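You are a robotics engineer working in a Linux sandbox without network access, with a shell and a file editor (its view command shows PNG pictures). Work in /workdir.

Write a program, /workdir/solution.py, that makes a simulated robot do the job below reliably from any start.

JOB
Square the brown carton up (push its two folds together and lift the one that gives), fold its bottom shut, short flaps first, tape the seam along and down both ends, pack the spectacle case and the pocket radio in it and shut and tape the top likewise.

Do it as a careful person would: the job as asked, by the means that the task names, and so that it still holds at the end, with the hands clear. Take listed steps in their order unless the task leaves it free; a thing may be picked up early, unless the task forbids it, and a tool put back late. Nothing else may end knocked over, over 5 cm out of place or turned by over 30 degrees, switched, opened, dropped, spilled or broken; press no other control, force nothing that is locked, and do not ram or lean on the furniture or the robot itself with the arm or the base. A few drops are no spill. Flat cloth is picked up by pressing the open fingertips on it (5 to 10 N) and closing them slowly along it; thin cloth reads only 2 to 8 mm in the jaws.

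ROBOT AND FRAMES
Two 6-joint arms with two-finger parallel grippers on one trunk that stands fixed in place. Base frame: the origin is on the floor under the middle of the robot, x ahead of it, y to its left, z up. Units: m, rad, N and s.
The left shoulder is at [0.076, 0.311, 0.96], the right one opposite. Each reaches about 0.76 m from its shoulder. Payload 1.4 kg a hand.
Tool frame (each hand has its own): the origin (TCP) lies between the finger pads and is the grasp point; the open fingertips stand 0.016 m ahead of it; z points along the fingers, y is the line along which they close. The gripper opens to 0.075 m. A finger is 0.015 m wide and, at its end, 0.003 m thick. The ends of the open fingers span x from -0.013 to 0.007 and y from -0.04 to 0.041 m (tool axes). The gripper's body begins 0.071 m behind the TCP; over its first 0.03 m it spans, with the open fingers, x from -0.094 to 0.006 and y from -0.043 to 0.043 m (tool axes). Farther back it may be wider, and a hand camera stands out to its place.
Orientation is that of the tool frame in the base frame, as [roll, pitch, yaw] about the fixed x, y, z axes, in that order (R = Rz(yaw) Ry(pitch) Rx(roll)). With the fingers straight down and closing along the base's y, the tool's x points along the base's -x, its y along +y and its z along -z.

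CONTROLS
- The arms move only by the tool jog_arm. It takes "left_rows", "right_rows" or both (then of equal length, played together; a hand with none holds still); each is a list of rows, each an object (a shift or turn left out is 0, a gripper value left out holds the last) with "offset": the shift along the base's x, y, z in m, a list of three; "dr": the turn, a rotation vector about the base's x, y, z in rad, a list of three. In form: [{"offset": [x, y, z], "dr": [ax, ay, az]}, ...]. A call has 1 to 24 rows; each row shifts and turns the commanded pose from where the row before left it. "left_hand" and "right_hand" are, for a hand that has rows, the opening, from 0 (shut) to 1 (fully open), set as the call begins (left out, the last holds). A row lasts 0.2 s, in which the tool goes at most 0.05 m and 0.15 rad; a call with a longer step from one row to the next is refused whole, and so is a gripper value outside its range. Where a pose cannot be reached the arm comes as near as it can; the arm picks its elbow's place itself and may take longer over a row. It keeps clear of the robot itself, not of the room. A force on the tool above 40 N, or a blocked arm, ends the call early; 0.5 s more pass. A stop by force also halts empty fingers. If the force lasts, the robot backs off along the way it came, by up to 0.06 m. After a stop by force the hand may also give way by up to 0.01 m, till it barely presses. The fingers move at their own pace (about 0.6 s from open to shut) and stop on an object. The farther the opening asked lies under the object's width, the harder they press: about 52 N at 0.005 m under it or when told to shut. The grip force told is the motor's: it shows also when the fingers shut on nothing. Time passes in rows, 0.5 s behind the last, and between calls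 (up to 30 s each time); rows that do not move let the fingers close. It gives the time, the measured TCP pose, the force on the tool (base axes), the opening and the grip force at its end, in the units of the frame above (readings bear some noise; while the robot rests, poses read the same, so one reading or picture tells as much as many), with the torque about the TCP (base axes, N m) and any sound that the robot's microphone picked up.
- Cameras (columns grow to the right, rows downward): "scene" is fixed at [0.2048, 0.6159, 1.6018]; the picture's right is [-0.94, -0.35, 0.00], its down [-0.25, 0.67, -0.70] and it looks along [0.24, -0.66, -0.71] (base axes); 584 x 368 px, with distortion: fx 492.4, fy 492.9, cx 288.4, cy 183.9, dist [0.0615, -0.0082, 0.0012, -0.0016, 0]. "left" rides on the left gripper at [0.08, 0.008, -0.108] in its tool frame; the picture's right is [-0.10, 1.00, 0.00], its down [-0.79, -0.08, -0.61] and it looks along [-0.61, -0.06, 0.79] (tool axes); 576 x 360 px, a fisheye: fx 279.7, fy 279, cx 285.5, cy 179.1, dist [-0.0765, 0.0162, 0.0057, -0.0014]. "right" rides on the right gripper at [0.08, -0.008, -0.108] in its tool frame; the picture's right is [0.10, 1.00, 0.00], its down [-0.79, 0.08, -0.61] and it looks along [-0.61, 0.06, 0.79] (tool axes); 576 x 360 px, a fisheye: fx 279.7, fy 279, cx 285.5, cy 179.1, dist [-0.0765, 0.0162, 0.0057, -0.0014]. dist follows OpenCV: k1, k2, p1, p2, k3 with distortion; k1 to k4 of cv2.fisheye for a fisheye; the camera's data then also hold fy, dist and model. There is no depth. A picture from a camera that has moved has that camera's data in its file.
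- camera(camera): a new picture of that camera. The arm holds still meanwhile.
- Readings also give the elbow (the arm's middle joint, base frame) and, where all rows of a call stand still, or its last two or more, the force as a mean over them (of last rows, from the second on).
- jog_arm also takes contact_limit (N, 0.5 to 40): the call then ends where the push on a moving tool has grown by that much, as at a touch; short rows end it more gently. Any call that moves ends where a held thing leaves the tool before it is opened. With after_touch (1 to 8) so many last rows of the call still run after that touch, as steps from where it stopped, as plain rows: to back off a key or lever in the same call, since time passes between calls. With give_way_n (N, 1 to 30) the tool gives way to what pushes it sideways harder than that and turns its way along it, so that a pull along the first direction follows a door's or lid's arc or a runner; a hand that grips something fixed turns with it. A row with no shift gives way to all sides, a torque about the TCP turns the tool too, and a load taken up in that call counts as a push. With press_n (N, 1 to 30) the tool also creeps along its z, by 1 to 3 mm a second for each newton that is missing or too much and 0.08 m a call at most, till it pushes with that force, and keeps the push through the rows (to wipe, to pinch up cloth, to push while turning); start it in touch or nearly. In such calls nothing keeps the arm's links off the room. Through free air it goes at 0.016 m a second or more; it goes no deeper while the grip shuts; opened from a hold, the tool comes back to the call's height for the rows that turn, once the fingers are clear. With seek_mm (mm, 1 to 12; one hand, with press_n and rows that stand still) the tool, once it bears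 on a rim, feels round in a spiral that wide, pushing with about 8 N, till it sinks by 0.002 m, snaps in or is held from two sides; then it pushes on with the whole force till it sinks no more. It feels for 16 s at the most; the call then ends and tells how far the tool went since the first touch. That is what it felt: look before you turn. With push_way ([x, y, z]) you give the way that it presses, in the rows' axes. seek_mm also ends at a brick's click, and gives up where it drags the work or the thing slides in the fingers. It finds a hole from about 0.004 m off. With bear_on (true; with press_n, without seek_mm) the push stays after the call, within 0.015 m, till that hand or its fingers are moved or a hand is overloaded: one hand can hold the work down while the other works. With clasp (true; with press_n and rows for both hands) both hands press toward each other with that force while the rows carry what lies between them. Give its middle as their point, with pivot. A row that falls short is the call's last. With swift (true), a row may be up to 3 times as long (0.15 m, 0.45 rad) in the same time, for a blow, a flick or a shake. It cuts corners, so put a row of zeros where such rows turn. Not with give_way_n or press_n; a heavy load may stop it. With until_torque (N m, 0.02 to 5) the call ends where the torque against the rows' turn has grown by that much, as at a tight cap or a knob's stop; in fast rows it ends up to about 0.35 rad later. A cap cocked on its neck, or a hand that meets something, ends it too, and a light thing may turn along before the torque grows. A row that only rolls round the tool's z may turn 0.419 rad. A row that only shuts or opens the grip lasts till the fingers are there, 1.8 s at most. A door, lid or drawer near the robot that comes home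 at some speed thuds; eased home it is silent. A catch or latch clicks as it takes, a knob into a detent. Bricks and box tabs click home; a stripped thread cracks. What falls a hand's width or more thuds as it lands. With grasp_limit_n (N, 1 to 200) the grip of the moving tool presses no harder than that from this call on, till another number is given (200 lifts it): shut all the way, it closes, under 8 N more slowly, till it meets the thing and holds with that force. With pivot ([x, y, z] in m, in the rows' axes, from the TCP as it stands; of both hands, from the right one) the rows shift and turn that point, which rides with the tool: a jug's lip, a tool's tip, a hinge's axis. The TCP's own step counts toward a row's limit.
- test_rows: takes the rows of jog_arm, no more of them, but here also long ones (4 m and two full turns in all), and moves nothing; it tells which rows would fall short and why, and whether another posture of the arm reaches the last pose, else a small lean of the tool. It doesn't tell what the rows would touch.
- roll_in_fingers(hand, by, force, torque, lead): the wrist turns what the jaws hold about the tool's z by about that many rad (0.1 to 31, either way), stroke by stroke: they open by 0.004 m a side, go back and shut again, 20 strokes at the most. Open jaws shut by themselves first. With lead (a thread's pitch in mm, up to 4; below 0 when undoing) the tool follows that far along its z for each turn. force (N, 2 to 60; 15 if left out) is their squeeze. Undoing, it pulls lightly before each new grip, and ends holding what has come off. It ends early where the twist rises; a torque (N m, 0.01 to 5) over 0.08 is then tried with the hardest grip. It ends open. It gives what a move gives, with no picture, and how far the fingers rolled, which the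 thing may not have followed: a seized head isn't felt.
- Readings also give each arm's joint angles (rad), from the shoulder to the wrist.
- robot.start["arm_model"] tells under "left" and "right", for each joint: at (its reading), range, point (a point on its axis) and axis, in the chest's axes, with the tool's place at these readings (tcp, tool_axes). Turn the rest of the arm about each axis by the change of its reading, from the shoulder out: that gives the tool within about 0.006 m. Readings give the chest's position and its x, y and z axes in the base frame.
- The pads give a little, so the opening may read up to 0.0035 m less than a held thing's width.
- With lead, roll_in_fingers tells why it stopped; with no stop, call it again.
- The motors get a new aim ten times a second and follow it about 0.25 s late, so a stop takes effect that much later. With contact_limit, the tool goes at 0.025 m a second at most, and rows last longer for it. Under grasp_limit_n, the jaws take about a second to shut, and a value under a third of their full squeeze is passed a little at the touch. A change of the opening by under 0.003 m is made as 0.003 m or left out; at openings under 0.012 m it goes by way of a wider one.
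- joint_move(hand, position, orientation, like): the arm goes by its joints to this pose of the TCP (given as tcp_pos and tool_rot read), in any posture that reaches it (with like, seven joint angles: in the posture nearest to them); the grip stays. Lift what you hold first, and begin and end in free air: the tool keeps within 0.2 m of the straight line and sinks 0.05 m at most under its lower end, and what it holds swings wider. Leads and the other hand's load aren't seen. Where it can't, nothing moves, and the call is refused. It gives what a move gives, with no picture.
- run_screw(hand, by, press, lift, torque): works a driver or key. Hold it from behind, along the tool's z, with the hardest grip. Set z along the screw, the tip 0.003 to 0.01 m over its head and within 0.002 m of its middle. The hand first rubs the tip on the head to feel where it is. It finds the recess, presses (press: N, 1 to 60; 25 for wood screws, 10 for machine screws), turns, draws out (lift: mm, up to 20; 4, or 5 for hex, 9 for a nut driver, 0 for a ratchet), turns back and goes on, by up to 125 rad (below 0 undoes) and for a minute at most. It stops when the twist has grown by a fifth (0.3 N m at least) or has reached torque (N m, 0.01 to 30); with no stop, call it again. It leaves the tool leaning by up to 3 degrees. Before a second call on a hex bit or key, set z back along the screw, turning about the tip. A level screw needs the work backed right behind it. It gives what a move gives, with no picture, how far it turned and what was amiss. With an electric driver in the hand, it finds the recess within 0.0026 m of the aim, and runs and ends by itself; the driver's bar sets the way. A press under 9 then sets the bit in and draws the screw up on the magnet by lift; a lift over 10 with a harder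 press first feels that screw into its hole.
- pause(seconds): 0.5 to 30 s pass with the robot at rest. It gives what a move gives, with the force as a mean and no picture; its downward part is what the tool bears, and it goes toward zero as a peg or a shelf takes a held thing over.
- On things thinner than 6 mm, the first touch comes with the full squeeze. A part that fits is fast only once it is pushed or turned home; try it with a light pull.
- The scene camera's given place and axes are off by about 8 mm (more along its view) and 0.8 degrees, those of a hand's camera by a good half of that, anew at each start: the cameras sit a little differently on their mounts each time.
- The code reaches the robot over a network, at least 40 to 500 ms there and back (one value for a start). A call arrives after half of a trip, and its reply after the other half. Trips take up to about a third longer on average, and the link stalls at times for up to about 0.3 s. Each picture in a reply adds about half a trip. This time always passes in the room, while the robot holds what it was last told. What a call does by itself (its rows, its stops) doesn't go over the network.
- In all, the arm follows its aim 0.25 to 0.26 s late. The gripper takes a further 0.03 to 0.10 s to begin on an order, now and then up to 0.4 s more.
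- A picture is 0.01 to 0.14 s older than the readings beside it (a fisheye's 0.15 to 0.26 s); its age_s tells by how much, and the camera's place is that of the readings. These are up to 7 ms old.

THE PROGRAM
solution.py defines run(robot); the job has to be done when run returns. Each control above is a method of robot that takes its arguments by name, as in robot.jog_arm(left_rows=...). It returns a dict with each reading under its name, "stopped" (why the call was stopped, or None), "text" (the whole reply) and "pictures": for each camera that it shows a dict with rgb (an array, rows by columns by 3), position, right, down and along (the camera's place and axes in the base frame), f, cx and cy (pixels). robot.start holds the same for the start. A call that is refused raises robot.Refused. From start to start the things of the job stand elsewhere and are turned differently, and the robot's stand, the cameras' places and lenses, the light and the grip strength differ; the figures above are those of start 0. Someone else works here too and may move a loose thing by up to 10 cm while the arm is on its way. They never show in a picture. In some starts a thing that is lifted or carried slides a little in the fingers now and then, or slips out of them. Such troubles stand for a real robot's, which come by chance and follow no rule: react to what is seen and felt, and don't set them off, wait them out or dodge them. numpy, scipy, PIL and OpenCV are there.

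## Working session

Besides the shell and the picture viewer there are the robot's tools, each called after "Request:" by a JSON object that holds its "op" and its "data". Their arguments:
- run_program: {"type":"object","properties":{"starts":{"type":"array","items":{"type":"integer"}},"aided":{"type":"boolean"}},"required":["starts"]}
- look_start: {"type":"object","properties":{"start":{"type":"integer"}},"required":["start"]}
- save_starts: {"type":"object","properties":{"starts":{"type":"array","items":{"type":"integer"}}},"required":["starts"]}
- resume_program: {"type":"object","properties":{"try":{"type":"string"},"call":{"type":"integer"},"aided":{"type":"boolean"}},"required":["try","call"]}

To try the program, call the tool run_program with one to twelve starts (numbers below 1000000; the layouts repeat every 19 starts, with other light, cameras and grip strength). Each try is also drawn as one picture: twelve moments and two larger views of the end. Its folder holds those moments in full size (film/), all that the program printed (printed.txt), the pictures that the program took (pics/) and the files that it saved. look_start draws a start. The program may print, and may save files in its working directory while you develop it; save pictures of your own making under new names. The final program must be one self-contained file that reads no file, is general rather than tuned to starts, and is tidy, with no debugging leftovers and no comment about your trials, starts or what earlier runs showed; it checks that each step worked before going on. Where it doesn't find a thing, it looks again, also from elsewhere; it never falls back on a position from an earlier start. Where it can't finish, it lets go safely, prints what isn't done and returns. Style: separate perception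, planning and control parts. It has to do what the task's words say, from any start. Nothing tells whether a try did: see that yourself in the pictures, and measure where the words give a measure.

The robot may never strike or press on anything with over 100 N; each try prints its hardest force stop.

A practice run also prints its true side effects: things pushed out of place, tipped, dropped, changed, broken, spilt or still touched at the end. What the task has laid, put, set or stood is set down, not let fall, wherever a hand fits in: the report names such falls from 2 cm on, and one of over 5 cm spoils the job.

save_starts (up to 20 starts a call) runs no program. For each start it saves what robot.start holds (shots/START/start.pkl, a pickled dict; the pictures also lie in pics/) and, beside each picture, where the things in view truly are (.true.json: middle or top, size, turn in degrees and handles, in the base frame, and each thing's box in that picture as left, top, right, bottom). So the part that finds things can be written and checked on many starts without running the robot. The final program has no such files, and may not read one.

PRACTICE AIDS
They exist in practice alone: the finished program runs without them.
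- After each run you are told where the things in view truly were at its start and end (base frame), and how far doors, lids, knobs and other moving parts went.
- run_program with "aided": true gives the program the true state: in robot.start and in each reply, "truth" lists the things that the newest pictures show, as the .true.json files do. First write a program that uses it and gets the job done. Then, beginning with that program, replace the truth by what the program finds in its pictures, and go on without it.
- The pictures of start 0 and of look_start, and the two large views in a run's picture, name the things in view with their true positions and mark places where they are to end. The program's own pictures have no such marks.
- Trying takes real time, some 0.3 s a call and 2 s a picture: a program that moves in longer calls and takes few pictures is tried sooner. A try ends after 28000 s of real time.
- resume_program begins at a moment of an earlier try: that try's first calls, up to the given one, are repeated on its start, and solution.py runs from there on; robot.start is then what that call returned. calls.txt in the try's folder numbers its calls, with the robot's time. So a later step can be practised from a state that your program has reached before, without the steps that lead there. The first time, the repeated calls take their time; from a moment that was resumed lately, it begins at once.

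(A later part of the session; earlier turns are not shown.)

```bash
cd /workdir; wc -l dev/src/*; cat dev/go.sh; cat dev/build.sh; cat dev/hook.py; cat dev/note.py; cat dev/h_drop.py
```

```text
   139 dev/src/1_geometry.py
   104 dev/src/2_robot.py
   338 dev/src/3_things.py
   326 dev/src/4_perception.py
   715 dev/src/5_planning.py
   251 dev/src/6_control.py
   571 dev/src/7_skills.py
   220 dev/src/8_job.py
  2664 total
#!/bin/bash
# go.sh [-s 'stop step'] [-r runs/NNN_startS/state_C.pkl] [extra hook files]: dev build
cd /workdir; : > /tmp/opt.py
while getopts "s:r:" o; do case $o in
 s) echo "STOP = '$OPTARG'" >> /tmp/opt.py;;
 r) python -c "import base64,zlib;print('RESUME =',repr(base64.b64encode(zlib.compress(open('$OPTARG','rb').read()))))" >> /tmp/opt.py;;
esac; done; shift $((OPTIND-1))
cat dev/src/*.py dev/note.py dev/hook.py /tmp/opt.py "$@" > solution.py; python -m py_compile solution.py
#!/bin/bash
# build.sh [hook files]: dev build with notes; build.sh final: strips them
cd /workdir/dev
if [ "$1" = final ]; then cat src/*.py | grep -v '^ *note(' > ../solution.py; else cat src/*.py note.py "$@" > ../solution.py; fi


# ---- dev hook: truth log, saved state
import pickle, base64, zlib, traceback, sys, time, dataclasses, os
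CALL = [0]; TRUTH = {}; SHOTS = []; LOG = []; STOP = None; RESUME = None; JOB = [None]
def freeze(v):
    if isinstance(v, type): return ('@t', v.__name__)
    if isinstance(v, Packing): return ('@p', v.kind.__name__, PACKINGS[v.kind].index(v))
    if dataclasses.is_dataclass(v): return ('@d', type(v).__name__, {f.name: freeze(getattr(v, f.name)) for f in dataclasses.fields(v)})
    if isinstance(v, (World, Calibration)): return ('@o', type(v).__name__, freeze(vars(v)))
    if isinstance(v, (Stroke, Box)): return ('@s', tuple(v), type(v).__name__)
    if isinstance(v, dict): return {k: freeze(x) for k, x in v.items()}
    if isinstance(v, (list, tuple)): return type(v)(freeze(x) for x in v)
    return v.copy() if isinstance(v, np.ndarray) else v
def thaw(v):
    if isinstance(v, tuple) and v and isinstance(v[0], str):
        if v[0] == '@t': return globals()[v[1]]
        if v[0] == '@p': return PACKINGS[globals()[v[1]]][v[2]]
        if v[0] == '@s': return globals()[v[2]](*v[1])
        if v[0] == '@d':
            K = globals()[v[1]]; return K(**{k: thaw(x) for k, x in v[2].items() if k in {f.name for f in dataclasses.fields(K)}})
        if v[0] == '@o':
            o = globals()[v[1]](); vars(o).update(thaw(v[2])); return o
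    if isinstance(v, dict): return {k: thaw(x) for k, x in v.items()}
    if isinstance(v, (list, tuple)): return type(v)(thaw(x) for x in v)
    return v
def true_carton(T):
    W = {n.split()[2]: t for n, t in T.items() if n.endswith('wall')}; C = {k: np.array(t['centre']) for k, t in W.items()}
    f = T.get('brown carton'); o = {}
    if f: C['front'] = np.array(f['centre']); o['yaw'] = f['yaw']; o['tilt'] = f['tilt']
    for k in ('left', 'right', 'back'):
        if k in W: o['corner'] = W[k]['now'] if k != 'back' else 180 - W[k]['now']; break
    for a, b in (('front', 'back'), ('left', 'right')):
        if a in C and b in C: o['c'] = (C[a] + C[b]) / 2
    if 'c' not in o and f and f['tilt'] < 3 and 'corner' in o: o['c'] = C['front'] + 0.075 * cos(o['corner']) * heading(f['yaw'])
    if 'left' in C and 'right' in C: o['yaw'] = bearing(C['right'] - C['left']); o['roll'] = np.degrees(np.arcsin(unit(C['right'] - C['left'])[2]))
    o['flaps'] = ' '.join(m[0] + ':' + '/'.join('%.0f' % T[n]['now'] if n in T else '-' for n in ('brown carton %s %s flap' % (w, m) for w in ('left', 'right', 'front', 'back'))) for m in ('bottom', 'top'))
    return o
def true_other(T, name):
    n = {'tape gun': 'red tape gun', 'tray': 'lost property tray'}.get(name, name)
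    if n not in T: return None
    t = T[n]; c = np.array(t['centre'])
    if name == 'tape gun': c = c + yawed(t['yaw']) @ [-0.075, -0.018, 0]
    return dict(c=c, yaw=t['yaw'] + 90 * (name in ('spectacle case', 'tray')), tilt=t['tilt'])
def versus(thing, T):
    o = true_carton(T) if thing.name == 'carton' else true_other(T, thing.name)
    if not o or not T: return ''
    s = 'ERR'
    if 'c' in o: s += ' %.0f %.0f' % tuple(1000 * (thing.place - o['c'])[:2]) + ' z%.3f' % o['c'][2]
    if 'yaw' in o: s += ' y%.1f' % wrap(thing.yaw - o['yaw'], 180)
    if 'tilt' in o: s += ' t%d' % o['tilt']
    if 'corner' in o: s += ' c=%.0f' % o['corner']
    return s + ' ' + o.get('flaps', '')
_call, _view, _locate, _shoot, _survey = Arms.call, Eyes.view, Eyes.locate, Eyes.shoot, Eyes.survey
def call_(self, control, **a):
    CALL[0] += 1; r = _call(self, control, **a)
    if control == 'camera': TRUTH.update({t['name']: t for t in r.get('truth', [])})
    if r.get('stopped') or any('out of reach' in k for k in r): both('  #%d STOP' % CALL[0], str(r.get('stopped'))[:150], [k[:5] + str(r[k])[:90] for k in r if 'out of reach' in k])
    if r.get('heard') and str(r['heard']).replace('rip', '').replace('snap', '').strip(', '): both('  #%d heard' % CALL[0], str(r['heard'])[:60])
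    return r
def view_(self, name, picture, reading):
    v = _view(self, name, picture, reading)
    v.raw = dict(name=name, call=CALL[0] if reading is not self.arms.robot.start else 0, lens={k: x for k, x in picture.items() if k != 'rgb'}, tint=v.tint,
                 reading={k: x for k, x in reading.items() if k not in ('pictures', 'text', 'truth', 'arm_model')}, shapes={h: hand_spheres(reading[h + '_finger_gap']) for h in HANDS})
    return v
def shoot_(self, *a, **k):
    TRUTH.clear(); return _shoot(self, *a, **k)
def dump():
    pickle.dump(LOG, open('looks.pkl', 'wb'))
def locate_(self, name, views, *a, **k):
    LOG.append(dict(name=name, call=CALL[0], views=[v.raw for v in views], world=freeze(self.world), cal=freeze(self.calibration), truth=dict(TRUTH), args=freeze((a, k)),
                    by=[sys._getframe(i).f_code.co_name for i in (1, 2, 3)])); dump()
    SEEN.clear(); ok = _locate(self, name, views, *a, **k)
    (both if not ok or 'look' not in QUIET else lambda *a: print(*a, file=DETAIL, flush=True))('  #%d look' % CALL[0], 'ok' if ok else 'NO', *SEEN, _fmt(self.world.things[name]), versus(self.world.things[name], TRUTH))
    return ok
_load = Eyes.locate_load
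def load_(self, hand, views):
    LOG.append(dict(name='load', call=CALL[0], views=[v.raw for v in views], world=freeze(self.world), cal=freeze(self.calibration), truth=dict(TRUTH), hand=hand, load=freeze(self.arms.load[hand]), by=[sys._getframe(i).f_code.co_name for i in (1, 2, 3)])); dump()
    return _load(self, hand, views)
Eyes.locate_load = load_
def survey_(self, views):
    ok = _survey(self, views); print('  #%d survey' % CALL[0], ok, *[n[:4] + ' ' + versus(t, TRUTH).split(' b:')[0] for n, t in self.world.things.items() if n != 'leaflet']); return ok
Arms.call, Eyes.view, Eyes.locate, Eyes.shoot, Eyes.survey = call_, view_, locate_, shoot_, survey_
def both(*a): print(*a); print(*a, file=DETAIL, flush=True)
TROUBLES = []; MOST = 3
SEEN = []; _note = note
def note(tag, *a):
    if tag == 'locate': SEEN.append(','.join('%.2f/%.1f' % (s.agreement, 1000 * s.doubt) for s in a[1]))
    elif tag == 'TROUBLE':
        both('#%d TROUBLE' % CALL[0], [f.name for f in traceback.extract_tb(a[0].__traceback__)[1:] if f.name not in ('<lambda>', 'follow', 'send', 'sweep', 'track')]); TROUBLES.append(1)
        if len(TROUBLES) >= MOST: raise KeyboardInterrupt
    elif tag in QUIET: print(tag, *map(_fmt, a), file=DETAIL, flush=True)
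    else: _note(tag, *a)
    if tag == 'STEP':
        j = JOB[0]; print('#%d t=%.0f' % (CALL[0], j.arms.reading['time']), a[0], file=DETAIL)
        pickle.dump(dict(call=CALL[0], step=a[0], job=freeze({k: v for k, v in vars(j).items() if k not in ('arms', 'eyes')}), tints=j.eyes.tints,
                         arms=freeze({k: v for k, v in vars(j.arms).items() if k not in ('robot', 'reading')})), open('state_%d.pkl' % CALL[0], 'wb'))
        print('#%d %s' % (CALL[0], a[0][:12]), end=' ')
        if STOP and a[0].startswith(STOP): raise KeyboardInterrupt
QUIET |= {'place', 'slide', 'upend', 'clasp', 'crease', 'fold', 'roll', 'attitude', 'survey', 'STEP', 'steadying', 'packing for', 'look', 'gap', 'pressing', 'strokes', 'upending', 'creasing', 'peek', 'squaring place', 'folding place', 'taping place', 'tipping place', 'parking place', 'packing place'}
DETAIL = open('detail.txt', 'w') if 'OFFLINE' not in globals() else open(os.devnull, 'w')
_init, _steps, _run = Job.__init__, Job.steps, run
def init_(self, robot):
    _init(self, robot); JOB[0] = self
    if RESUME:
        S = pickle.loads(zlib.decompress(base64.b64decode(RESUME))); CALL[0] = S['call']
        vars(self).update(thaw(S['job'])); vars(self.arms).update(thaw(S['arms'])); self.eyes = Eyes(self.arms, self.world); self.eyes.tints = S['tints']; self.first = S['step']
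        for n in self.world.things: self.world.otherwise.setdefault(n, ())
def steps_(self):
    L = _steps(self); first = vars(self).pop('first', None)
    return L[[s[0] for s in L].index(first):] if first else L
Job.__init__, Job.steps = init_, steps_
def run(robot):
    t = time.process_time()
    try: _run(robot)
    except KeyboardInterrupt: pass
    except Exception as e: print('#%d FAIL' % CALL[0], repr(e), [f.name + ':%d' % f.lineno for f in traceback.extract_tb(e.__traceback__)[2:]])
    print('end #%d t=%.0f cpu=%.0f' % (CALL[0], JOB[0].arms.reading['time'], time.process_time() - t))


QUIET = set()
def _fmt(v):
    if isinstance(v, Carton): return 'C(%.3f %.3f %.1f %s c%.1f %s)' % (v.x, v.y, v.yaw, 'ly' if v.lying else 'up', v.corner, np.round(v.flaps).astype(int).tolist())
    if isinstance(v, Thing): return '%s(%.3f %.3f %.1f)' % (v.name[:4], v.x, v.y, v.yaw)
    if isinstance(v, dict): return ' '.join(_fmt(x) for x in v.values())
    if isinstance(v, np.ndarray) and v.shape == (3,) and abs(v).max() < 0.12: return str(np.round(1000 * v).astype(int).tolist()).replace(', ', ' ')
    if isinstance(v, (np.ndarray, list, tuple)): return '(' + ' '.join(_fmt(x) for x in v) + ')'
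    if isinstance(v, (float, np.floating)): return '%.3g' % v
    return str(v)
def note(tag, *a):
    if tag not in QUIET: print(tag, *map(_fmt, a), flush=True)


# test aid: lets the item go at a chosen moment
_note4 = note; DROPS = dict(DROPS) if 'DROPS' in globals() else {}
_reach, _sic = Arms.reach, Worker.stand_in_carton
def drop(arms):
    arms.grip('left', 0.075); raise Trouble('test drop')
def sic_(self):
    how = DROPS.get(self.packing.kind.name)
    if how == 'early':
        del DROPS[self.packing.kind.name]; a = self.arms.aim['left']
        self.arms.send({'left': [Aim(a.point, a.axes @ about(2, 0.6), at=a.at)]}); drop(self.arms)
    _sic(self)
def reach_(self, aims, *a, **k):
    _reach(self, aims, *a, **k); g = self.load['left']
    if g and DROPS.get(g.kind.name) == 'over' and sys._getframe(1).f_code.co_name == 'stand_in_carton':
        del DROPS[g.kind.name]; drop(self)
Arms.reach, Worker.stand_in_carton = reach_, sic_
MOST = 6
```

```bash
cd /workdir; cat dev/src/8_job*
```

```text
# ======================================================================================================================
# The job
# ======================================================================================================================
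class Job(Worker):
    """The steps of the job, made of the skills. Each step goes on from the state that the things are found in."""
    TRIES = 4

    def __init__(self, robot):
        super().__init__(robot)
        self.gun_home, self.tray_home, self.prisings = None, None, 0

    def open_up(self):
        """Gets the flat carton's folds apart; each time with the fingertips held in another way."""
        for _ in range(3):
            target = squaring_place(self.world)
            if target.apart(self.world.carton) < 0.01:
                break
            self.drag(target)
            self.check(Carton.name)
        self.prisings += 1
        self.prise(min(19 + self.prisings, 23), Squaring.PRISING_ATTITUDES[(self.prisings - 1) % 3])

    def square_up(self):
        for _ in range(6):
            corner = self.world.carton.corner
            if corner > 86:
                return
            self.open_up() if corner < 6.5 else self.erect(4)
            self.check(Carton.name)
        raise Trouble('the carton does not stay square')

    def stand_up(self, place):
        if self.world.carton.lying:
            target = place(replace(self.world.carton, lying=False), self.world)
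            self.move_carton(lambda carton, world: upending_place(carton, world, target))
            self.upend(target)
            if self.check(Carton.name).lying:
                raise Trouble('the carton does not stand')

    def move_carton(self, place):
        """Slides the carton to the place that a plan gives for it, unless it is there."""
        target = place(self.world.carton, self.world)
        for within in (0.02, 0.03, 0.03):
            if self.world.carton.apart(target) < within:
                return
            self.shift(target)
            self.check(Carton.name)

    def fold_long_flaps(self):
        """Creases each long flap by itself, then folds both right down together so that they stay half shut."""
        for wall in (FAR, NEAR):
            if self.world.carton.flaps[wall] < 20:
                self.stand_by('right', self.world.carton)
                self.crease(wall)
        if min(self.check(Carton.name).flaps[NEAR:]) < 20:
            raise Trouble('a long flap springs back up')
        self.move_carton(taping_place)
        self.fold({'left': Stroke(FAR, -0.003, 90), 'right': Stroke(NEAR, 0.003, 90)})
        self.arms.wait(4)
        note('peek', 'held')
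        self.let_go(*HANDS)
        self.world.put(self.world.carton.folded({NEAR: 50, FAR: 50}), self.world.carton.folded({NEAR: 30, FAR: 30}))
        if min(self.check(Carton.name).flaps[NEAR:]) < 42:
            raise Trouble('the long flaps do not stay folded')

    def fold_bottom(self):
        if max(self.world.carton.flaps[NEAR:]) < 20:
            self.move_carton(folding_place)
            self.fold(*({'left': Stroke(LEFT, side, 154), 'right': Stroke(RIGHT, side, 154)} for side in (-0.04, 0)))
            self.arms.wait(8)
            note('peek', 'held')
            self.let_go(*HANDS)
            self.world.put(self.world.carton.folded({LEFT: 90, RIGHT: 90}))
        self.fold_long_flaps()

    def fold_top(self):
        if max(self.world.carton.flaps[NEAR:]) < 20:
            self.move_carton(folding_place)
            self.fold(*({'left': Stroke(LEFT, side, 157), 'right': Stroke(RIGHT, -0.033, 106, 6)} for side in (-0.04, 0)))
            self.arms.wait(8)
            note('peek', 'held')
            self.let_go('left')
            self.world.put(self.world.carton.folded({LEFT: 92}))
            self.crease(FAR)
            self.let_go('right')
            self.world.put(self.world.carton.folded({RIGHT: 90}))
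        self.fold_long_flaps()

    def park_gun(self):
        """Turns the tape gun on the table so that it can be taken for taping."""
        def plan(gun, carrying):
            if self.gun_home is None:
                self.gun_home, self.world.reserved = gun, gun.hull()
            return parking_place(gun, carrying, self.world.carton, self.world)

        self.move_gun(plan)

    def return_gun(self):
        if self.gun_home:
            self.move_gun(lambda gun, carrying: resting_place(self.gun_home, carrying, self.world), self.gun_home)

    def seal(self):
        if not self.tape_laid:
            if not self.arms.load['right']:
                self.move_carton(lambda carton, world: taping_place(carton, world, 0.3))
                self.take('right', TAPING, 200, 0.1)
            self.tape()
        self.empty_hands()
        taped, self.tape_laid = self.is_taped(), False
        if not taped:
            raise Trouble('the seam is not seen to be taped')

    def turn_over(self):
        if not self.world.carton.lying:
            self.move_carton(tipping_place)
            self.tip_over()
            if not self.check(Carton.name).lying:
                raise Trouble('the carton does not lie on its side')

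    def move_tray(self, target):
        for within in (0.001, 0.025, 0.025):
            if self.world.things[Tray.name].apart(target) < within:
                return
            self.slide_tray(target)
            self.check(Tray.name)
        raise Trouble('the tray does not get to its place')

    def make_room(self):
        """Slides the tray aside if it is in the way of the work."""
        tray, target = self.world.things[Tray.name], tray_place(self.world)
        if target is not tray:
            self.tray_home = self.tray_home or tray
            self.move_tray(target)
            for item in self.world.items:
                self.check(item.name)

    def return_tray(self):
        if self.tray_home:
            self.world.reserved = self.tray_home.hull()
            self.move_carton(clear_place)
            self.stand_by('right', self.world.carton)
            self.move_tray(self.tray_home)

    def pack(self, name):
        if name in self.world.things and self.world.otherwise[name]:
            self.check(name)
        if name in self.world.things and not self.world.carton.holds(self.world.things[name]):
            self.move_carton(lambda carton, world: packing_place(carton, world, 0.4))
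            self.stand_by('right', self.world.carton)
            self.packing = packing_for(self.world.things[name], self.world.carton, self.world.surroundings(name))
            self.take('left', self.packing.grasp, 25, 0.08)
        if self.arms.load['left']:
            self.stand_in_carton()
        for drawings_left in (2, 1, 0):
            item = self.inspect(name)
            if not self.world.carton.holds(item):
                raise Trouble(f'the {name} is not in the carton')
            if is_berthed(item, self.world.carton) or not drawings_left:
                break
            self.draw_to_berth(item)
        del self.world.things[name]

    def empty_hands(self):
        for hand in HANDS:
            if self.arms.load[hand]:
                self.lay_back(hand)

    def clear_hands(self):
        """Takes the hands back to where they began."""
        self.go({hand: Aim(*read_pose(self.arms.robot.start, hand), at=ZERO) for hand in HANDS}, OPEN)

    def steps(self):
        return [('finding the things', self.survey),
                ('making room', self.make_room),
                ('squaring the carton up', self.square_up),
                ('standing it bottom up', lambda: self.stand_up(folding_place)),
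                ('folding the bottom shut', self.fold_bottom),
                ('laying the tape gun ready', self.park_gun),
                ('taping the bottom', self.seal),
                ('turning the carton over', self.turn_over),
                ('standing it on its bottom', lambda: self.stand_up(packing_place)),
                ('packing the spectacle case', lambda: self.pack(Case.name)),
                ('packing the pocket radio', lambda: self.pack(Radio.name)),
                ('folding the top shut', self.fold_top),
                ('taping the top', self.seal),
                ('putting the tape gun back', self.return_gun),
                ('putting the tray back', self.return_tray),
                ('taking the hands clear', self.clear_hands)]

    def persist(self, step):
        """Does a step; where it goes wrong, frees the hands, looks again and tries anew. Tells whether it got done."""
        for attempt in range(self.TRIES):
            try:
                if attempt:
                    self.recover()
                    if Carton.name in self.world.things:
                        self.check(Carton.name)
                step()
                return True
            except Trouble as trouble:
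                note('TROUBLE', trouble)
                print(f'Trouble: {trouble}.')
        return False

    def give_up(self):
        """Lets go safely and leaves the tape gun and the tray where they belong."""
        for step in (self.recover, self.empty_hands, self.return_gun, self.return_tray, self.clear_hands):
            self.persist(step)


def run(robot):
    job = Job(robot)
    steps = job.steps()
    for number, (name, step) in enumerate(steps):
        note('STEP', name)
        if not job.persist(step):
            job.give_up()
            print('Not done: ' + '; '.join(name for name, _ in steps[number:]) + '.')
            return
    print('The carton is packed and taped.')
```

```bash
cd /workdir; dev/go.sh; tail -3 solution.py; cat dev/src/7_skills.py
```

```text
    except KeyboardInterrupt: pass
    except Exception as e: print('#%d FAIL' % CALL[0], repr(e), [f.name + ':%d' % f.lineno for f in traceback.extract_tb(e.__traceback__)[2:]])
    print('end #%d t=%.0f cpu=%.0f' % (CALL[0], JOB[0].arms.reading['time'], time.process_time() - t))
# ======================================================================================================================
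# Skills
# ======================================================================================================================
class Worker:
    """The single things that the robot can do at this table. Each looks before it touches and checks what came of it."""

    def __init__(self, robot):
        self.world, self.arms = World(), Arms(robot, Calibration())
        self.eyes = Eyes(self.arms, self.world)
        self.holding, self.taken, self.packing, self.tape_laid = {}, {}, None, False

    # ---------------------------------------------------------------------------------------------- going and looking
    def go(self, aims, gap=None, boxes=None):
        """Takes the hands to their aims, first the one whose aim is freer of the other arm."""
        def freedom(hand):
            spheres = ARMS[hand].spheres(ARMS[hand].solve(*aims[hand].pose())[0], self.arms.shape(hand))
            return room(spheres, [], self.arms.spheres(OTHER[hand]))[spheres[:, 2] > TABLE + 0.06].min()

        for hand in sorted(aims, key=freedom, reverse=True):
            self.arms.travel(hand, aims[hand], boxes or self.world.obstacles(), gap)

    def survey(self):
        unseen = [span((0.2, -0.9, 0.7), (1.2, 0.6, 0.81)), span((0.57, -0.9, 0.7), (1.2, 0.6, 1.01))]
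        views = []
        for eyes, targets in ((((0.27, 0.15, 1.15), (0.27, -0.42, 1.15)), (0.03, -0.4)),
                              (((0.33, 0.0, 1.1), (0.35, -0.6, 1.1)), (0.12, -0.55)),
                              (((0.35, 0.33, 1.1), (0.3, -0.22, 1.12)), (0.22, -0.22))):
            for hand, eye, y in zip(HANDS, eyes, targets):
                aim = viewpoint(hand, np.array([0.5, y, TABLE]), np.array(eye), unseen, self.arms.spheres(OTHER[hand]))
                self.go({hand: aim}, OPEN, unseen)
            views += self.eyes.shoot() if views else self.eyes.first_views()
            if self.eyes.survey(views):
                return
        raise Trouble('not all things of the job were found')

    def lookout(self, hand, thing, offset, boxes=()):
        """An aim from which the hand's camera sees a thing; the offset is ahead, outward and up from it."""
        eye = thing.centre + np.multiply(offset, [1, -SIDES[hand], 1])
        return viewpoint(hand, thing.centre, eye, [*self.world.obstacles(), *thing.hull(), *boxes],
                         self.arms.spheres(OTHER[hand]))

    def stand_by(self, hand, carton):
        """Takes an idle hand to where it sees the carton and leaves room round it and above it."""
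        kept_free = Box(carton.place + TABLE * UP, yawed(carton.yaw), np.array([0.2, 0.18, 0.42]))
        self.go({hand: self.lookout(hand, carton, (-0.1, 0.4, 0.24), [kept_free])})

    def free_hands(self):
        return [hand for hand in HANDS if hand not in self.holding and not self.arms.load[hand]]

    def inspect(self, name):
        """Finds a thing anew, with the free hands' cameras taken to one good viewpoint after another.

        The carton is looked at from both sides, a smaller thing by the hand on its side, an item also in the carton.
        """
        thing, carton = self.world.things[name], self.world.carton
        nearer = 'left' if thing.y > -0.2 or carton.holds(thing) else 'right'
        hands = [hand for hand in self.free_hands() if name == Carton.name or hand == nearer]
        outlooks = [(thing, offset) for offset in ((-0.17, 0.2, 0.24), (-0.05, 0.24, 0.2), (-0.2, 0.13, 0.32))]
        if isinstance(thing, Item) and carton.shut:
            inward = [(carton, (-0.03, 0.03, 0.27)), (carton, (-0.01, 0.0, 0.32))]
            outlooks = inward + outlooks if carton.holds(thing) else outlooks + inward
        for target, offset in outlooks:
            for hand in hands:
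                self.go({hand: self.lookout(hand, target, offset)})
            if self.eyes.locate(name, self.eyes.shoot()):
                return self.world.things[name]
        raise Trouble(f'the {name} is not to be seen as it should be')

    def check(self, name):
        """Finds a thing anew, from where the cameras are if that will do. Gives it."""
        return self.world.things[name] if self.eyes.locate(name, self.eyes.shoot()) else self.inspect(name)

    def approach(self, name, plan, gap):
        """Takes the hands to the first aims of a plan for a thing, anew if the thing proves to be elsewhere.

        The plan gives those aims and the rest of itself; this gives that rest.
        """
        confirmed = None
        for _ in range(5):
            thing = self.world.things[name]
            aims, rest = plan(thing)
            self.go(aims, gap)
            if self.holding or self.eyes.locate(name, self.eyes.shoot()) or thing is confirmed:
                if thing.apart(self.world.things[name]) < 0.02:
                    return rest
            else:
                confirmed = self.inspect(name)
                for hand in set(self.free_hands()) - set(aims):
                    self.stand_by(hand, self.world.carton)
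        raise Trouble(f'the {name} does not stay where it is')

    def recover(self):
        """Frees the hands after something has gone wrong. A thing that is still in the fingers stays there."""
        arms, world = self.arms, self.world
        self.holding.clear()
        arms.wait(1)
        for hand in HANDS:
            grasp = arms.load[hand]
            if grasp and abs(arms.gap(hand) - grasp.kind.width) > 0.006:
                held, arms.load[hand] = arms.held(hand), None
                thing = grasp.kind(*held.centre[:2], bearing(held.axes[:, 0]))
                world.put(thing, *thing.fallen())
            arms.aim[hand], arms.bias[hand] = Aim(*arms.pose(hand), at=ZERO), np.zeros(6)
        arms.send({hand: [arms.aim[hand]] for hand in HANDS}, 0.01)
        boxes = [box for thing in world.things.values() for box in thing.parts()]
        for hand in HANDS:
            if not arms.load[hand] and arms.gap(hand) > 0.001:
                arms.grip(hand, min(arms.gap(hand) + 0.015, OPEN), grasp_limit_n=200)
            if room(arms.spheres(hand), world.obstacles()).min() < 0.025:
                shift = way_out(hand, *arms.pose(hand), arms.shape(hand), boxes, arms.spheres(OTHER[hand]))
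                arms.send({hand: [arms.aim[hand].moved(shift)]}, 0.012)

    # ---------------------------------------------------------------------------------------------------- squaring up
    def drag(self, target):
        """Slides the flat carton to a place under two fingertips."""
        def spot(hand, carton):
            return carton.place + {'left': -0.145, 'right': 0.12}[hand] * carton.along + (TABLE + 3 * CARD) * UP

        def plan(carton):
            boxes = self.world.surroundings()
            axes = {hand: attitude(hand, [spot(hand, carton) + 0.05 * UP, spot(hand, carton), spot(hand, target)],
                                   [0, 0, 1], [boxes] * 3, tilt=30)[0] for hand in HANDS}
            return {hand: Aim(spot(hand, carton) + 0.05 * UP, axes[hand](0)) for hand in HANDS}, axes

        def aims_at(share, up=0.0, force=6.0):
            there = carton.toward(target, share)
            return {hand: Aim(spot(hand, there) + up * UP, axes[hand](share), -force * UP).bearable(hand, 0.055)
                    for hand in HANDS}

        axes = self.approach(Carton.name, plan, 0.0)
        carton = self.world.carton
        self.arms.reach(aims_at(0, 0.015, 0), within=0.005)
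        self.arms.sweep(aims_at, [0, 0], 0.012)
        shares = [*np.linspace(0, 1, 2 + int(carton.apart(target) / 0.02)), 1]
        for first, last in zip(shares, shares[1:]):
            self.arms.track(aims_at, np.linspace(first, last, 4)[1:], feel=UP)
        self.arms.sweep(lambda up: aims_at(1, up, 0), [0, 0.05])
        self.world.put(carton.toward(target, 1))

    def prise(self, push, attitude):
        """Pushes the flat carton's folds together till the right one lifts, and lets it sink back as far as it will."""
        def plan(carton):
            squaring = Squaring(carton, attitude)
            return {'left': squaring.backing(0, 0, 0.04), 'right': squaring.prising(0, 0.032, 0.04)}, None

        def beside(off, force=0.0):
            return {'left': squaring.backing(0, force=0.5 * force * along - 6 * UP),
                    'right': squaring.prising(0, off, 0, -force * along - 3 * UP)}

        def pushing(corner):
            force = np.interp(corner, [12, 25, 45], [push, 11, 6])
            way = unit(squaring.left_fold + 0.08 * along - squaring.right_fold(corner))
            return {'left': squaring.backing(corner, force=0.9 * force * along - 6 * UP),
                    'right': squaring.prising(corner, force=force * way)}

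        def easing(corner):
            return {'left': squaring.backing(30, force=2 * along - 3 * UP),
                    'right': squaring.prising(corner, 0.004 + 0.02 * (45 - corner) / 30)}

        self.approach(Carton.name, plan, 0.0)
        squaring, along = Squaring(self.world.carton, attitude), self.world.carton.along
        self.world.put(squaring.raised(11), squaring.raised(2), squaring.raised(30))
        self.arms.reach({hand: aim.moved(0.012 * UP) for hand, aim in beside(0.032).items()})
        self.arms.sweep(beside, [0.032], 0.006)
        self.arms.sweep(lambda force: beside(0, force), [6], 0.008)
        self.arms.sweep(pushing, [2], 0.01)
        self.arms.sweep(pushing, np.linspace(2, 14, 8))
        self.arms.sweep(pushing, np.linspace(16, 45, 14))
        self.arms.sweep(easing, np.linspace(42, 14, 8))
        self.arms.send({'left': [squaring.backing(20, 0.004, 0.006), squaring.backing(20, 0.015, 0.04)],
                        'right': [squaring.prising(14, 0.035), squaring.prising(14, 0.035, 0.04)]})

    def erect(self, seconds):
        """Raises the walls past square and holds them there, so that they spring back to square."""
        def plan(carton):
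            squaring = Squaring(carton)
            return {'left': squaring.backing(carton.corner, 0, 0.04),
                    'right': squaring.ramping(carton.corner, 0.042, 0.01)}, None

        def raising(corner):
            push = np.interp(corner, [12, 45, 90, 110, 125], [8, 4, 3, 1, 0])
            down = np.interp(corner, [12, 30, 70, 90, 125], [0, 1, 3, 4, 5])
            return {'left': squaring.backing(corner, force=0.8 * push * along - np.interp(corner, [45, 90], [6, 3]) * UP),
                    'right': squaring.ramping(corner, force=-push * along - down * UP)}

        self.approach(Carton.name, plan, 0.0)
        corner, along, squaring = self.world.carton.corner, self.world.carton.along, Squaring(self.world.carton)
        self.world.put(*map(squaring.raised, (106, 80, 55, 30, 11)))
        self.arms.reach({'left': squaring.backing(corner, 0, 0.012), 'right': squaring.ramping(corner, 0.032)})
        self.arms.send({'left': [squaring.backing(corner, force=-6 * UP)], 'right': [squaring.ramping(corner, 0.005)]}, 0.006)
        self.arms.sweep(raising, [corner], 0.01)
        self.arms.sweep(raising, np.linspace(corner, 106, 2 + int((106 - corner) / 4)))
        self.arms.send({'left': [squaring.backing(90, 0.008, 0.005), squaring.backing(90, 0.025, 0.035)]})
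        self.go({'left': self.lookout('left', squaring.raised(135), (-0.15, 0.26, 0.24))},
                boxes=self.world.surroundings() + self.world.carton.parts())
        self.arms.send({'right': [raising(corner)['right'] for corner in np.linspace(108, 140, 11)]})
        self.arms.wait(seconds)
        self.arms.send({'right': [squaring.ramping(corner, force=-UP) for corner in np.linspace(135, 110, 6)]
                        + [squaring.ramping(110 - back, 0.0007 * back, 0.0007 * back) for back in range(4, 41, 5)]})
        self.world.put(*map(squaring.raised, (88, 60, 30, 11)))

    def feel_pinch(self, what):
        if not 0.001 < self.arms.gap('left') < 2 * CARD:
            raise Trouble(f'the {what} is not between the fingers')

    def upend(self, target):
        """Stands the lying carton up at a place, with its near mouth on top."""
        def plan(carton):
            upending = Upending(carton, target).choose_pinch(self.world.surroundings())
            return {'left': upending.astride(Upending.BACK)}, upending.pinch

        self.stand_by('right', min(self.world.carton, target, key=lambda carton: carton.y))
        arms, pinch = self.arms, self.approach(Carton.name, plan, Upending.GAP)
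        upending = Upending(self.world.carton, target, pinch)
        arms.reach({'left': upending.astride(0.048)}, within=0.004)
        arms.send({'left': [upending.astride(0), upending.aim(0).moved(0.008 * UP, 0.4 * UP)]}, 0.012)
        arms.grip('left', 0.0, 7, grasp_limit_n=30)
        note('upend', 0, arms.gap('left'))
        self.feel_pinch('flap')
        self.world.put(target, upending.carton, replace(target, lying=True))
        for first in np.arange(0.04, 1, 0.12):
            errors = arms.track(lambda share: {'left': upending.aim(share, force=0.7 * (share < 0.95) * UP)},
                                np.linspace(first, first + 0.12, 5)[1:])
            note('upend', first + 0.12, arms.gap('left'), errors)
        arms.grip('left', 0.03, grasp_limit_n=200)
        arms.send({'left': [upending.aim(1, back) for back in (0.01, 0.06)]})

    # ------------------------------------------------------------------------------ moving the carton between two tips
    def clasp(self, way, outcome, stops, force, apart=END, spin=ZERO):
        """Takes the carton between two fingertips on opposite walls, each `apart` from its middle, and moves them.

        For a carton and a share of the move, `way` gives the point between the tips, their yaw and the carton's boxes.
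        For a carton, `outcome` gives what it should be after the move.
        """
        def spot(hand, carton, share, half):
            middle, yaw, _ = way(carton, share)
            return middle + SIDES[hand] * half * heading(yaw)

        def plan(carton):
            shares, offs = (0, 0, 0.25, 0.5, 0.75, 1, 1), (0.035, 0.005, 0.005, 0.005, 0.005, 0.005, 0.035)
            scenes = [way(carton, share)[2] + self.world.surroundings() for share in shares]
            points = {hand: [spot(hand, carton, share, apart + off) for share, off in zip(shares, offs)] for hand in HANDS}
            axes = {hand: attitude(hand, points[hand], shares, scenes, spin=spin)[0] for hand in HANDS}
            return {hand: Aim(points[hand][0], axes[hand](0)) for hand in HANDS}, axes

        def aims_at(share, off=0.0):
            along = heading(way(carton, share)[1])
            return {hand: Aim(spot(hand, carton, share, half + off), axes[hand](share), -side * force * along * (off == 0),
< truncated lines 252-326 >
...0]
                self.holding[hand] = back + [back[-1].moved(rise)]
            lag = max(errors[hand] @ stroke.touch(carton, last)[1] for hand, stroke in strokes.items())
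            note('fold', last, lag * 1000, *errors.values(), *(self.arms.reading[hand + '_force'] for hand in strokes))
            if lag > 0.015:
                raise Trouble('a flap does not fold')
        self.world.put(carton.folded({stroke.wall: stroke.angle for stroke in strokes.values()}))

    def crease(self, wall):
        """Bends a long flap in so far that it stays over the short flaps' edges."""
        def plan(carton):
            creasing = Creasing(carton, wall).choose_slant(self.world.surroundings(), self.arms.spheres('right'))
            return {'left': creasing.aim(carton.flaps[wall], 0.06)}, creasing.slant

        arms, slant = self.arms, self.approach(Carton.name, plan, Creasing.GAP)
        creasing, start = Creasing(self.world.carton, wall, slant), self.world.carton.flaps[wall]
        arms.reach({'left': creasing.aim(start, 0.045)}, within=0.004)
        arms.reach({'left': creasing.aim(start)}, 0.012, 0.004)
        arms.grip('left', 0.0, 7, grasp_limit_n=40)
        note('crease', 0, arms.gap('left'))
        self.feel_pinch('flap')
        angles = np.linspace(start, Creasing.DEEPEST, 7)
        for first, last in zip(angles, [*angles[1:], angles[-1]]):
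            errors = arms.track(lambda angle: {'left': creasing.aim(angle, force=-3 * cos(angle) * UP)},
                                np.linspace(first, last, 4)[1:])
            lag = np.degrees(norm(turn_between(arms.pose('left')[1], creasing.aim(last).axes)))
            note('crease', last, arms.gap('left'), errors, lag, arms.reading['left_force'])
        arms.wait(4)
        note('peek', 'creased')
        arms.sweep(lambda angle: {'left': creasing.aim(angle)}, np.linspace(Creasing.DEEPEST, Creasing.RESTING, 6))
        arms.grip('left', 0.02, grasp_limit_n=200)
        arms.send({'left': [creasing.aim(Creasing.RESTING, back) for back in (0.01, 0.06)]})
        self.world.put(self.world.carton.folded({wall: Creasing.RESTING}))

    def let_go(self, *hands):
        """Takes the hands off what they hold, back the way they came."""
        self.arms.send({hand: self.holding.pop(hand) for hand in hands})

    # ------------------------------------------------------------------------------------------- taking and laying down
    def take(self, hand, grasp, squeeze, rise):
        """Grips a thing and lifts it."""
        def plan(thing):
            skewed = grasp.skewed(hand, thing, self.world.obstacles(thing.name))[0]
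            return {hand: skewed.before(thing)}, skewed

        kind = grasp.kind
        skewed, thing = self.approach(kind.name, plan, grasp.opening), self.world.things[kind.name]
        self.arms.reach({hand: skewed.before(thing, 0.05)})
        self.arms.reach({hand: skewed.on(thing)}, 0.012, 0.004)
        self.arms.grip(hand, 0.0, 8, grasp_limit_n=squeeze)
        note('gap', self.arms.gap(hand))
        if abs(self.arms.gap(hand) - kind.width) > 0.006:
            raise Trouble(f'the {kind.name} is not in the fingers as it should be')
        self.arms.load[hand], self.taken[hand] = grasp, thing
        del self.world.things[kind.name]
        self.arms.track(lambda up: {hand: skewed.on(thing, up)}, [0, 0.015, 0.03], 0.01)
        self.arms.send({hand: [skewed.on(thing, rise)]})
        return thing

    def lay(self, hand, thing, grasp):
        """Lowers the thing in the hand on to its place from a little above that, and opens the fingers."""
        self.arms.reach({hand: grasp.on(thing, 0.015)}, 0.012, 0.004)
        self.arms.send({hand: [grasp.on(thing), grasp.on(thing, 0, -thing.WEIGHT * UP)]}, 0.005)
        self.arms.load[hand] = None
        self.arms.send({hand: [grasp.on(thing, -0.002)]}, 0.005)
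        self.arms.grip(hand, thing.width + (0.03 if isinstance(thing, Gun) else 0.01))
        self.world.put(thing)
        self.arms.send({hand: [grasp.on(thing, 0.01), grasp.on(thing, 0.08)]}, 0.015)

    def lay_back(self, hand):
        """Lays the thing in the hand down where it was taken."""
        thing = self.taken[hand]
        grasp = self.arms.load[hand].skewed(hand, thing, self.world.obstacles())[0]
        self.go({hand: grasp.on(thing, 0.08)})
        self.lay(hand, thing, grasp)

    def move_gun(self, plan, *places):
        """Carries the tape gun low over the table, in a grasp that also suits these places, to where a plan has it."""
        if self.arms.load['right']:
            self.lay_back('right')
        carrying = carrying_for([self.world.things[Gun.name], *places], self.world)
        gun = self.take('right', carrying, 200, 0.03)
        target, start = plan(gun, carrying), self.arms.aim['right']
        skew = turn_between(carrying.on(gun).axes, start.axes)

        def aims_at(share):
            tcp, axes = carrying.on(gun.toward(target, share), 0.03).pose()
            return {'right': Aim(tcp, turned(skew * (1 - share)) @ axes, at=ZERO)}

        self.arms.track(aims_at, np.linspace(0, 1, 9))
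        self.lay('right', target, carrying)
        if self.check(Gun.name).apart(target) > 0.03:
            raise Trouble('the tape gun does not lie where it should')

    def slide_tray(self, target):
        """Pinches the tray's rim and slides the tray to a place, with what is in it."""
        def plan(tray):
            pinch = pinch_for([tray, target], self.world)[0]
            return {'left': pinch.on(tray, 0.09)}, pinch

        arms, pinch = self.arms, self.approach(Tray.name, plan, RIM_PINCHES[0].opening)
        tray = self.world.things[Tray.name]
        arms.reach({'left': pinch.on(tray, 0.025)})
        arms.send({'left': [pinch.on(tray, 0.004), pinch.on(tray, 0, -3 * UP)]}, 0.006)
        arms.grip('left', 0.0, 7, grasp_limit_n=200)
        note('rim', arms.gap('left'), arms.point('left', pinch.on(tray).at) - tray.centre)
        self.feel_pinch('rim')
        for item in self.world.items:
            self.world.put(tray.carries(item, target), item)
        self.world.put(target, tray)
        for first, last in pairwise([*np.linspace(0, 1, 2 + int(tray.apart(target) / 0.025)), 1]):
            errors = arms.track(lambda share: {'left': pinch.on(tray.toward(target, share))},
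                                np.linspace(first, last, 4)[1:], feel=UP)
            note('slide', last, errors, arms.gap('left'), arms.reading['left_force'])
        arms.grip('left', 0.02)
        arms.send({'left': [pinch.on(target, 0.01), pinch.on(target, 0.09)]}, 0.015)

    def stand_in_carton(self):
        """Stands the item in the left hand in its place in the carton."""
        packing, grasp = self.packing, self.arms.load['left']
        self.approach(Carton.name, lambda carton: ({'left': grasp.on(packing.way(carton)[0])}, None), None)
        over, within, there = packing.way(self.world.carton)
        for aim in (grasp.on(over), grasp.on(within), grasp.on(there, 0.055)):
            self.arms.reach({'left': aim}, within=0.004)
        self.lay('left', there, grasp)
        self.world.put(replace(there, lean=0.0), *there.fallen())
        self.arms.send({'left': [grasp.on(within), grasp.on(over)]})

    def draw_to_berth(self, item):
        """Draws an item that lies in the carton to its berth under a fingertip."""
        hand, aim = drawing_for(item, self.world.carton, self.world.surroundings(item.name))
        self.stand_by(OTHER[hand], self.world.carton)
        self.go({hand: aim(0).moved(0.14 * UP)}, 0.0)
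        for up in (0.14, 0.07, 0.012):
            self.arms.reach({hand: aim(0).moved(up * UP)}, within=0.005)
        for share in (0, 0.25, 0.5, 0.75, 1, 1):
            self.arms.track(lambda _: {hand: aim(share).moved(ZERO, -4 * UP)}, range(2), 0.008, UP)
        self.arms.send({hand: [aim(1).moved(up * UP) for up in (0, 0.02, 0.14)]})
        self.world.put(item, *item.fallen())

    # --------------------------------------------------------------------------------------------------------- taping
    def sight_gun(self):
        """Holds the tape gun beyond the carton's right end and looks how it sits in the fingers."""
        carton = self.world.carton
        self.go({'right': Seam(carton, self.arms.load['right']).rolling(0.19, 0.05, 80)})
        for back, aside, up in ((0.08, 0.0, 0.2), (0.05, -0.08, 0.16), (0.12, 0.05, 0.25)):
            eye = carton.top - back * carton.along + aside * carton.across + up * UP
            target = carton.top + 0.17 * carton.along + 0.1 * UP
            self.go({'left': viewpoint('left', target, eye, self.world.obstacles(), self.arms.spheres('right'))}, OPEN)
            if self.eyes.locate_load('right', self.eyes.shoot(('left', 'scene'))):
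                return
        raise Trouble('the tape gun is not to be seen in the fingers')

    def press_shut(self):
        """Presses both long flaps down with the left hand's open fingers, and keeps them there."""
        self.approach(Carton.name, lambda carton: ({'left': Seam(carton).pressing(0.075)}, None), 0.05)
        arms, carton, seam = self.arms, self.world.carton, Seam(self.world.carton)
        arms.reach({'left': seam.pressing(0.055)})
        for up, force in ((0.04, 1), (0.025, 5), (0.007, 8)):
            arms.send({'left': [seam.pressing(up, -force * UP)] * 2}, 0.01)
        error = arms.send({'left': [seam.pressing(0.003, 1.5 * seam.along - 11 * UP).bearable('left', 0.095)]})['left']
        note('pressing', error @ seam.carton.axes)
        self.holding['left'] = [seam.pressing(0, -4 * UP), seam.pressing(0.02), seam.pressing(0.03).moved(-0.04 * seam.along)]
        self.world.put(carton.folded(dict.fromkeys(range(4), 90)), carton)
        if abs(error[2]) > 0.012:
            raise Trouble('the long flaps do not shut')

    def start_tape(self, roller):
        """Sticks the tape low on the right end wall, and draws it up and over the edge."""
        along, wall, over, low = roller.seam.along, Seam.WALL, Seam.OVER, Seam.LOW
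        roller.roll((0.18, 0.03, 80), (0.17, -0.02, 80), step=0.02)
        for push in (4.5, 5.5, 6.5):
            roller.roll_each([(place, low, 80) for place in (0.155, 0.145, 0.135)], step=0.02)
            sounds = roller.roll_each([(wall, low, 80, -force) for force in (2, 3.5, push)], feel=along, step=0.007)
            sounds += roller.roll_each([(wall, up, 80, -push, 1) for up in (-0.035, -0.022)], feel=along)
            if 'rip' in sounds and 'snap' not in sounds:
                break
            roller.roll((wall, -0.022, 80), (0.155, -0.022, 80))
        else:
            raise Trouble('the tape does not stick')
        sounds = roller.roll((wall, -0.01, 80, -4.5, 1), feel=along)
        sounds += roller.roll((wall, -0.005, 80, -2, 1), (wall, 0.004, 80, -1, 1), (0.119, over, 80, -1, 0),
                              (0.105, over, 80, -1, -2), (0.1, over, 80, -1, -4), feel=UP)
        return sounds + roller.roll_each([(place, over, 79, -1, -6) for place in (0.085, 0.07)], feel=UP)

    def run_tape(self, roller):
        """Draws the tape along the seam; the left hand makes way and holds the carton down from the side."""
        seam, over = roller.seam, Seam.OVER
        steadying = Seam(self.world.carton, seam.grasp).steadying(self.world.surroundings())
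        self.let_go('left')
        self.go({'left': steadying.moved(seam.aside)}, 0.0)
        dips = ((0.06, 70), (0.045, 61), (0.03, 52), (0.005, 45), (-0.02, 40), (-0.045, 37), (-0.07, 35))
        sounds = roller.roll_each([(place, over, dip, -1, -7) for place, dip in dips], feel=UP)
        self.arms.reach({'left': steadying.moved(0.02 * UP)}, within=0.01)
        self.arms.send({'left': [steadying.moved(ZERO, -force * UP).bearable('left', 0.095) for force in (2, 10)]}, 0.01)
        self.holding['left'] = [steadying, steadying.moved(0.02 * UP), steadying.moved(seam.aside + 0.02 * UP)]
        sounds += roller.roll((-0.088, over, 33, -1, -5), feel=UP)
        return sounds + roller.roll((-0.105, over, 31, -1, -5), (-0.11, over, 30, -1, -2), feel=UP, heed=0)

    def end_tape(self, roller):
        """Takes the roller over the carton's left edge, further if it hangs on that, and down the end wall."""
        along, sounds = roller.seam.along, ''
        for _ in range(3):
            sounds += roller.roll((-0.122, 0.011, 30, -1, -1), (-0.132, 0.003, 29, -1, -1), (-0.131, -0.014, 28, 0, -1),
                                  feel=UP, heed=0)
            if roller.error[2] < 0.009:
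                pushes = ((-0.016, 3), (-0.018, 4.5), (-0.025, 4.5), (-0.035, 4.5))
                return sounds + roller.roll_each([(-Seam.WALL, up, 28, push, -1) for up, push in pushes], feel=along)
            roller.felt = roller.felt - 0.008 * along
        raise Trouble('the roller does not get over the edge')

    def cut_tape(self, roller):
        """Tilts the tape gun on the left end wall till its blade cuts the tape, and takes it just off the wall."""
        wall, low = Seam.WALL, Seam.LOW
        stations = [(low, 28, 4.5), *((low, dip, 3.5) for dip in (36, 44, 52, 58)), (low + 0.012, 60, 2), (-0.02, 62, 1)]
        for up, dip, push in stations:
            if 'snap' in roller.roll((-wall, up, dip, push, -1), feel=roller.seam.along):
                roller.roll((-wall, up, dip), (-wall - 0.012, up, dip))
                return
        if 'snap' not in roller.roll((-wall, up, dip), (-0.15, -0.04, 60), (-0.16, 0.02, 60)):
            raise Trouble('the tape is not cut')

    def tape(self):
        """Draws tape from the gun in the right hand up the carton's right end, along its seam and down its left end."""
        self.sight_gun()
        self.press_shut()
        roller = Roller(self.arms, Seam(self.world.carton, self.arms.load['right']))
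        sounds = self.start_tape(roller) + self.run_tape(roller) + self.end_tape(roller)
        self.cut_tape(roller)
        self.tape_laid = 'snap' not in sounds
        self.let_go('left')
        roller.roll((-0.15, -0.02, 50), (-0.15, 0.05, 50))
        if not self.tape_laid:
            raise Trouble('the tape has parted on the way')

    def is_taped(self):
        """Looks whether the flaps stay shut and tape covers the whole seam."""
        for offset in ((-0.17, 0.2, 0.24), (-0.08, 0.14, 0.3)):
            for hand in HANDS:
                self.go({hand: self.lookout(hand, self.world.carton, offset)})
            views = self.eyes.shoot()
            if self.eyes.locate(Carton.name, views):
                seen, taped = taped_spots([self.eyes.calibration.correct(view) for view in views], self.world.carton)
                note('taped', ''.join('T' if t else 'x' if s else '.' for s, t in zip(seen, taped)))
                if min(self.world.carton.flaps[NEAR:]) > 75 and taped.sum() >= max(seen.sum() - 1, 8):
                    return True
        return False
```

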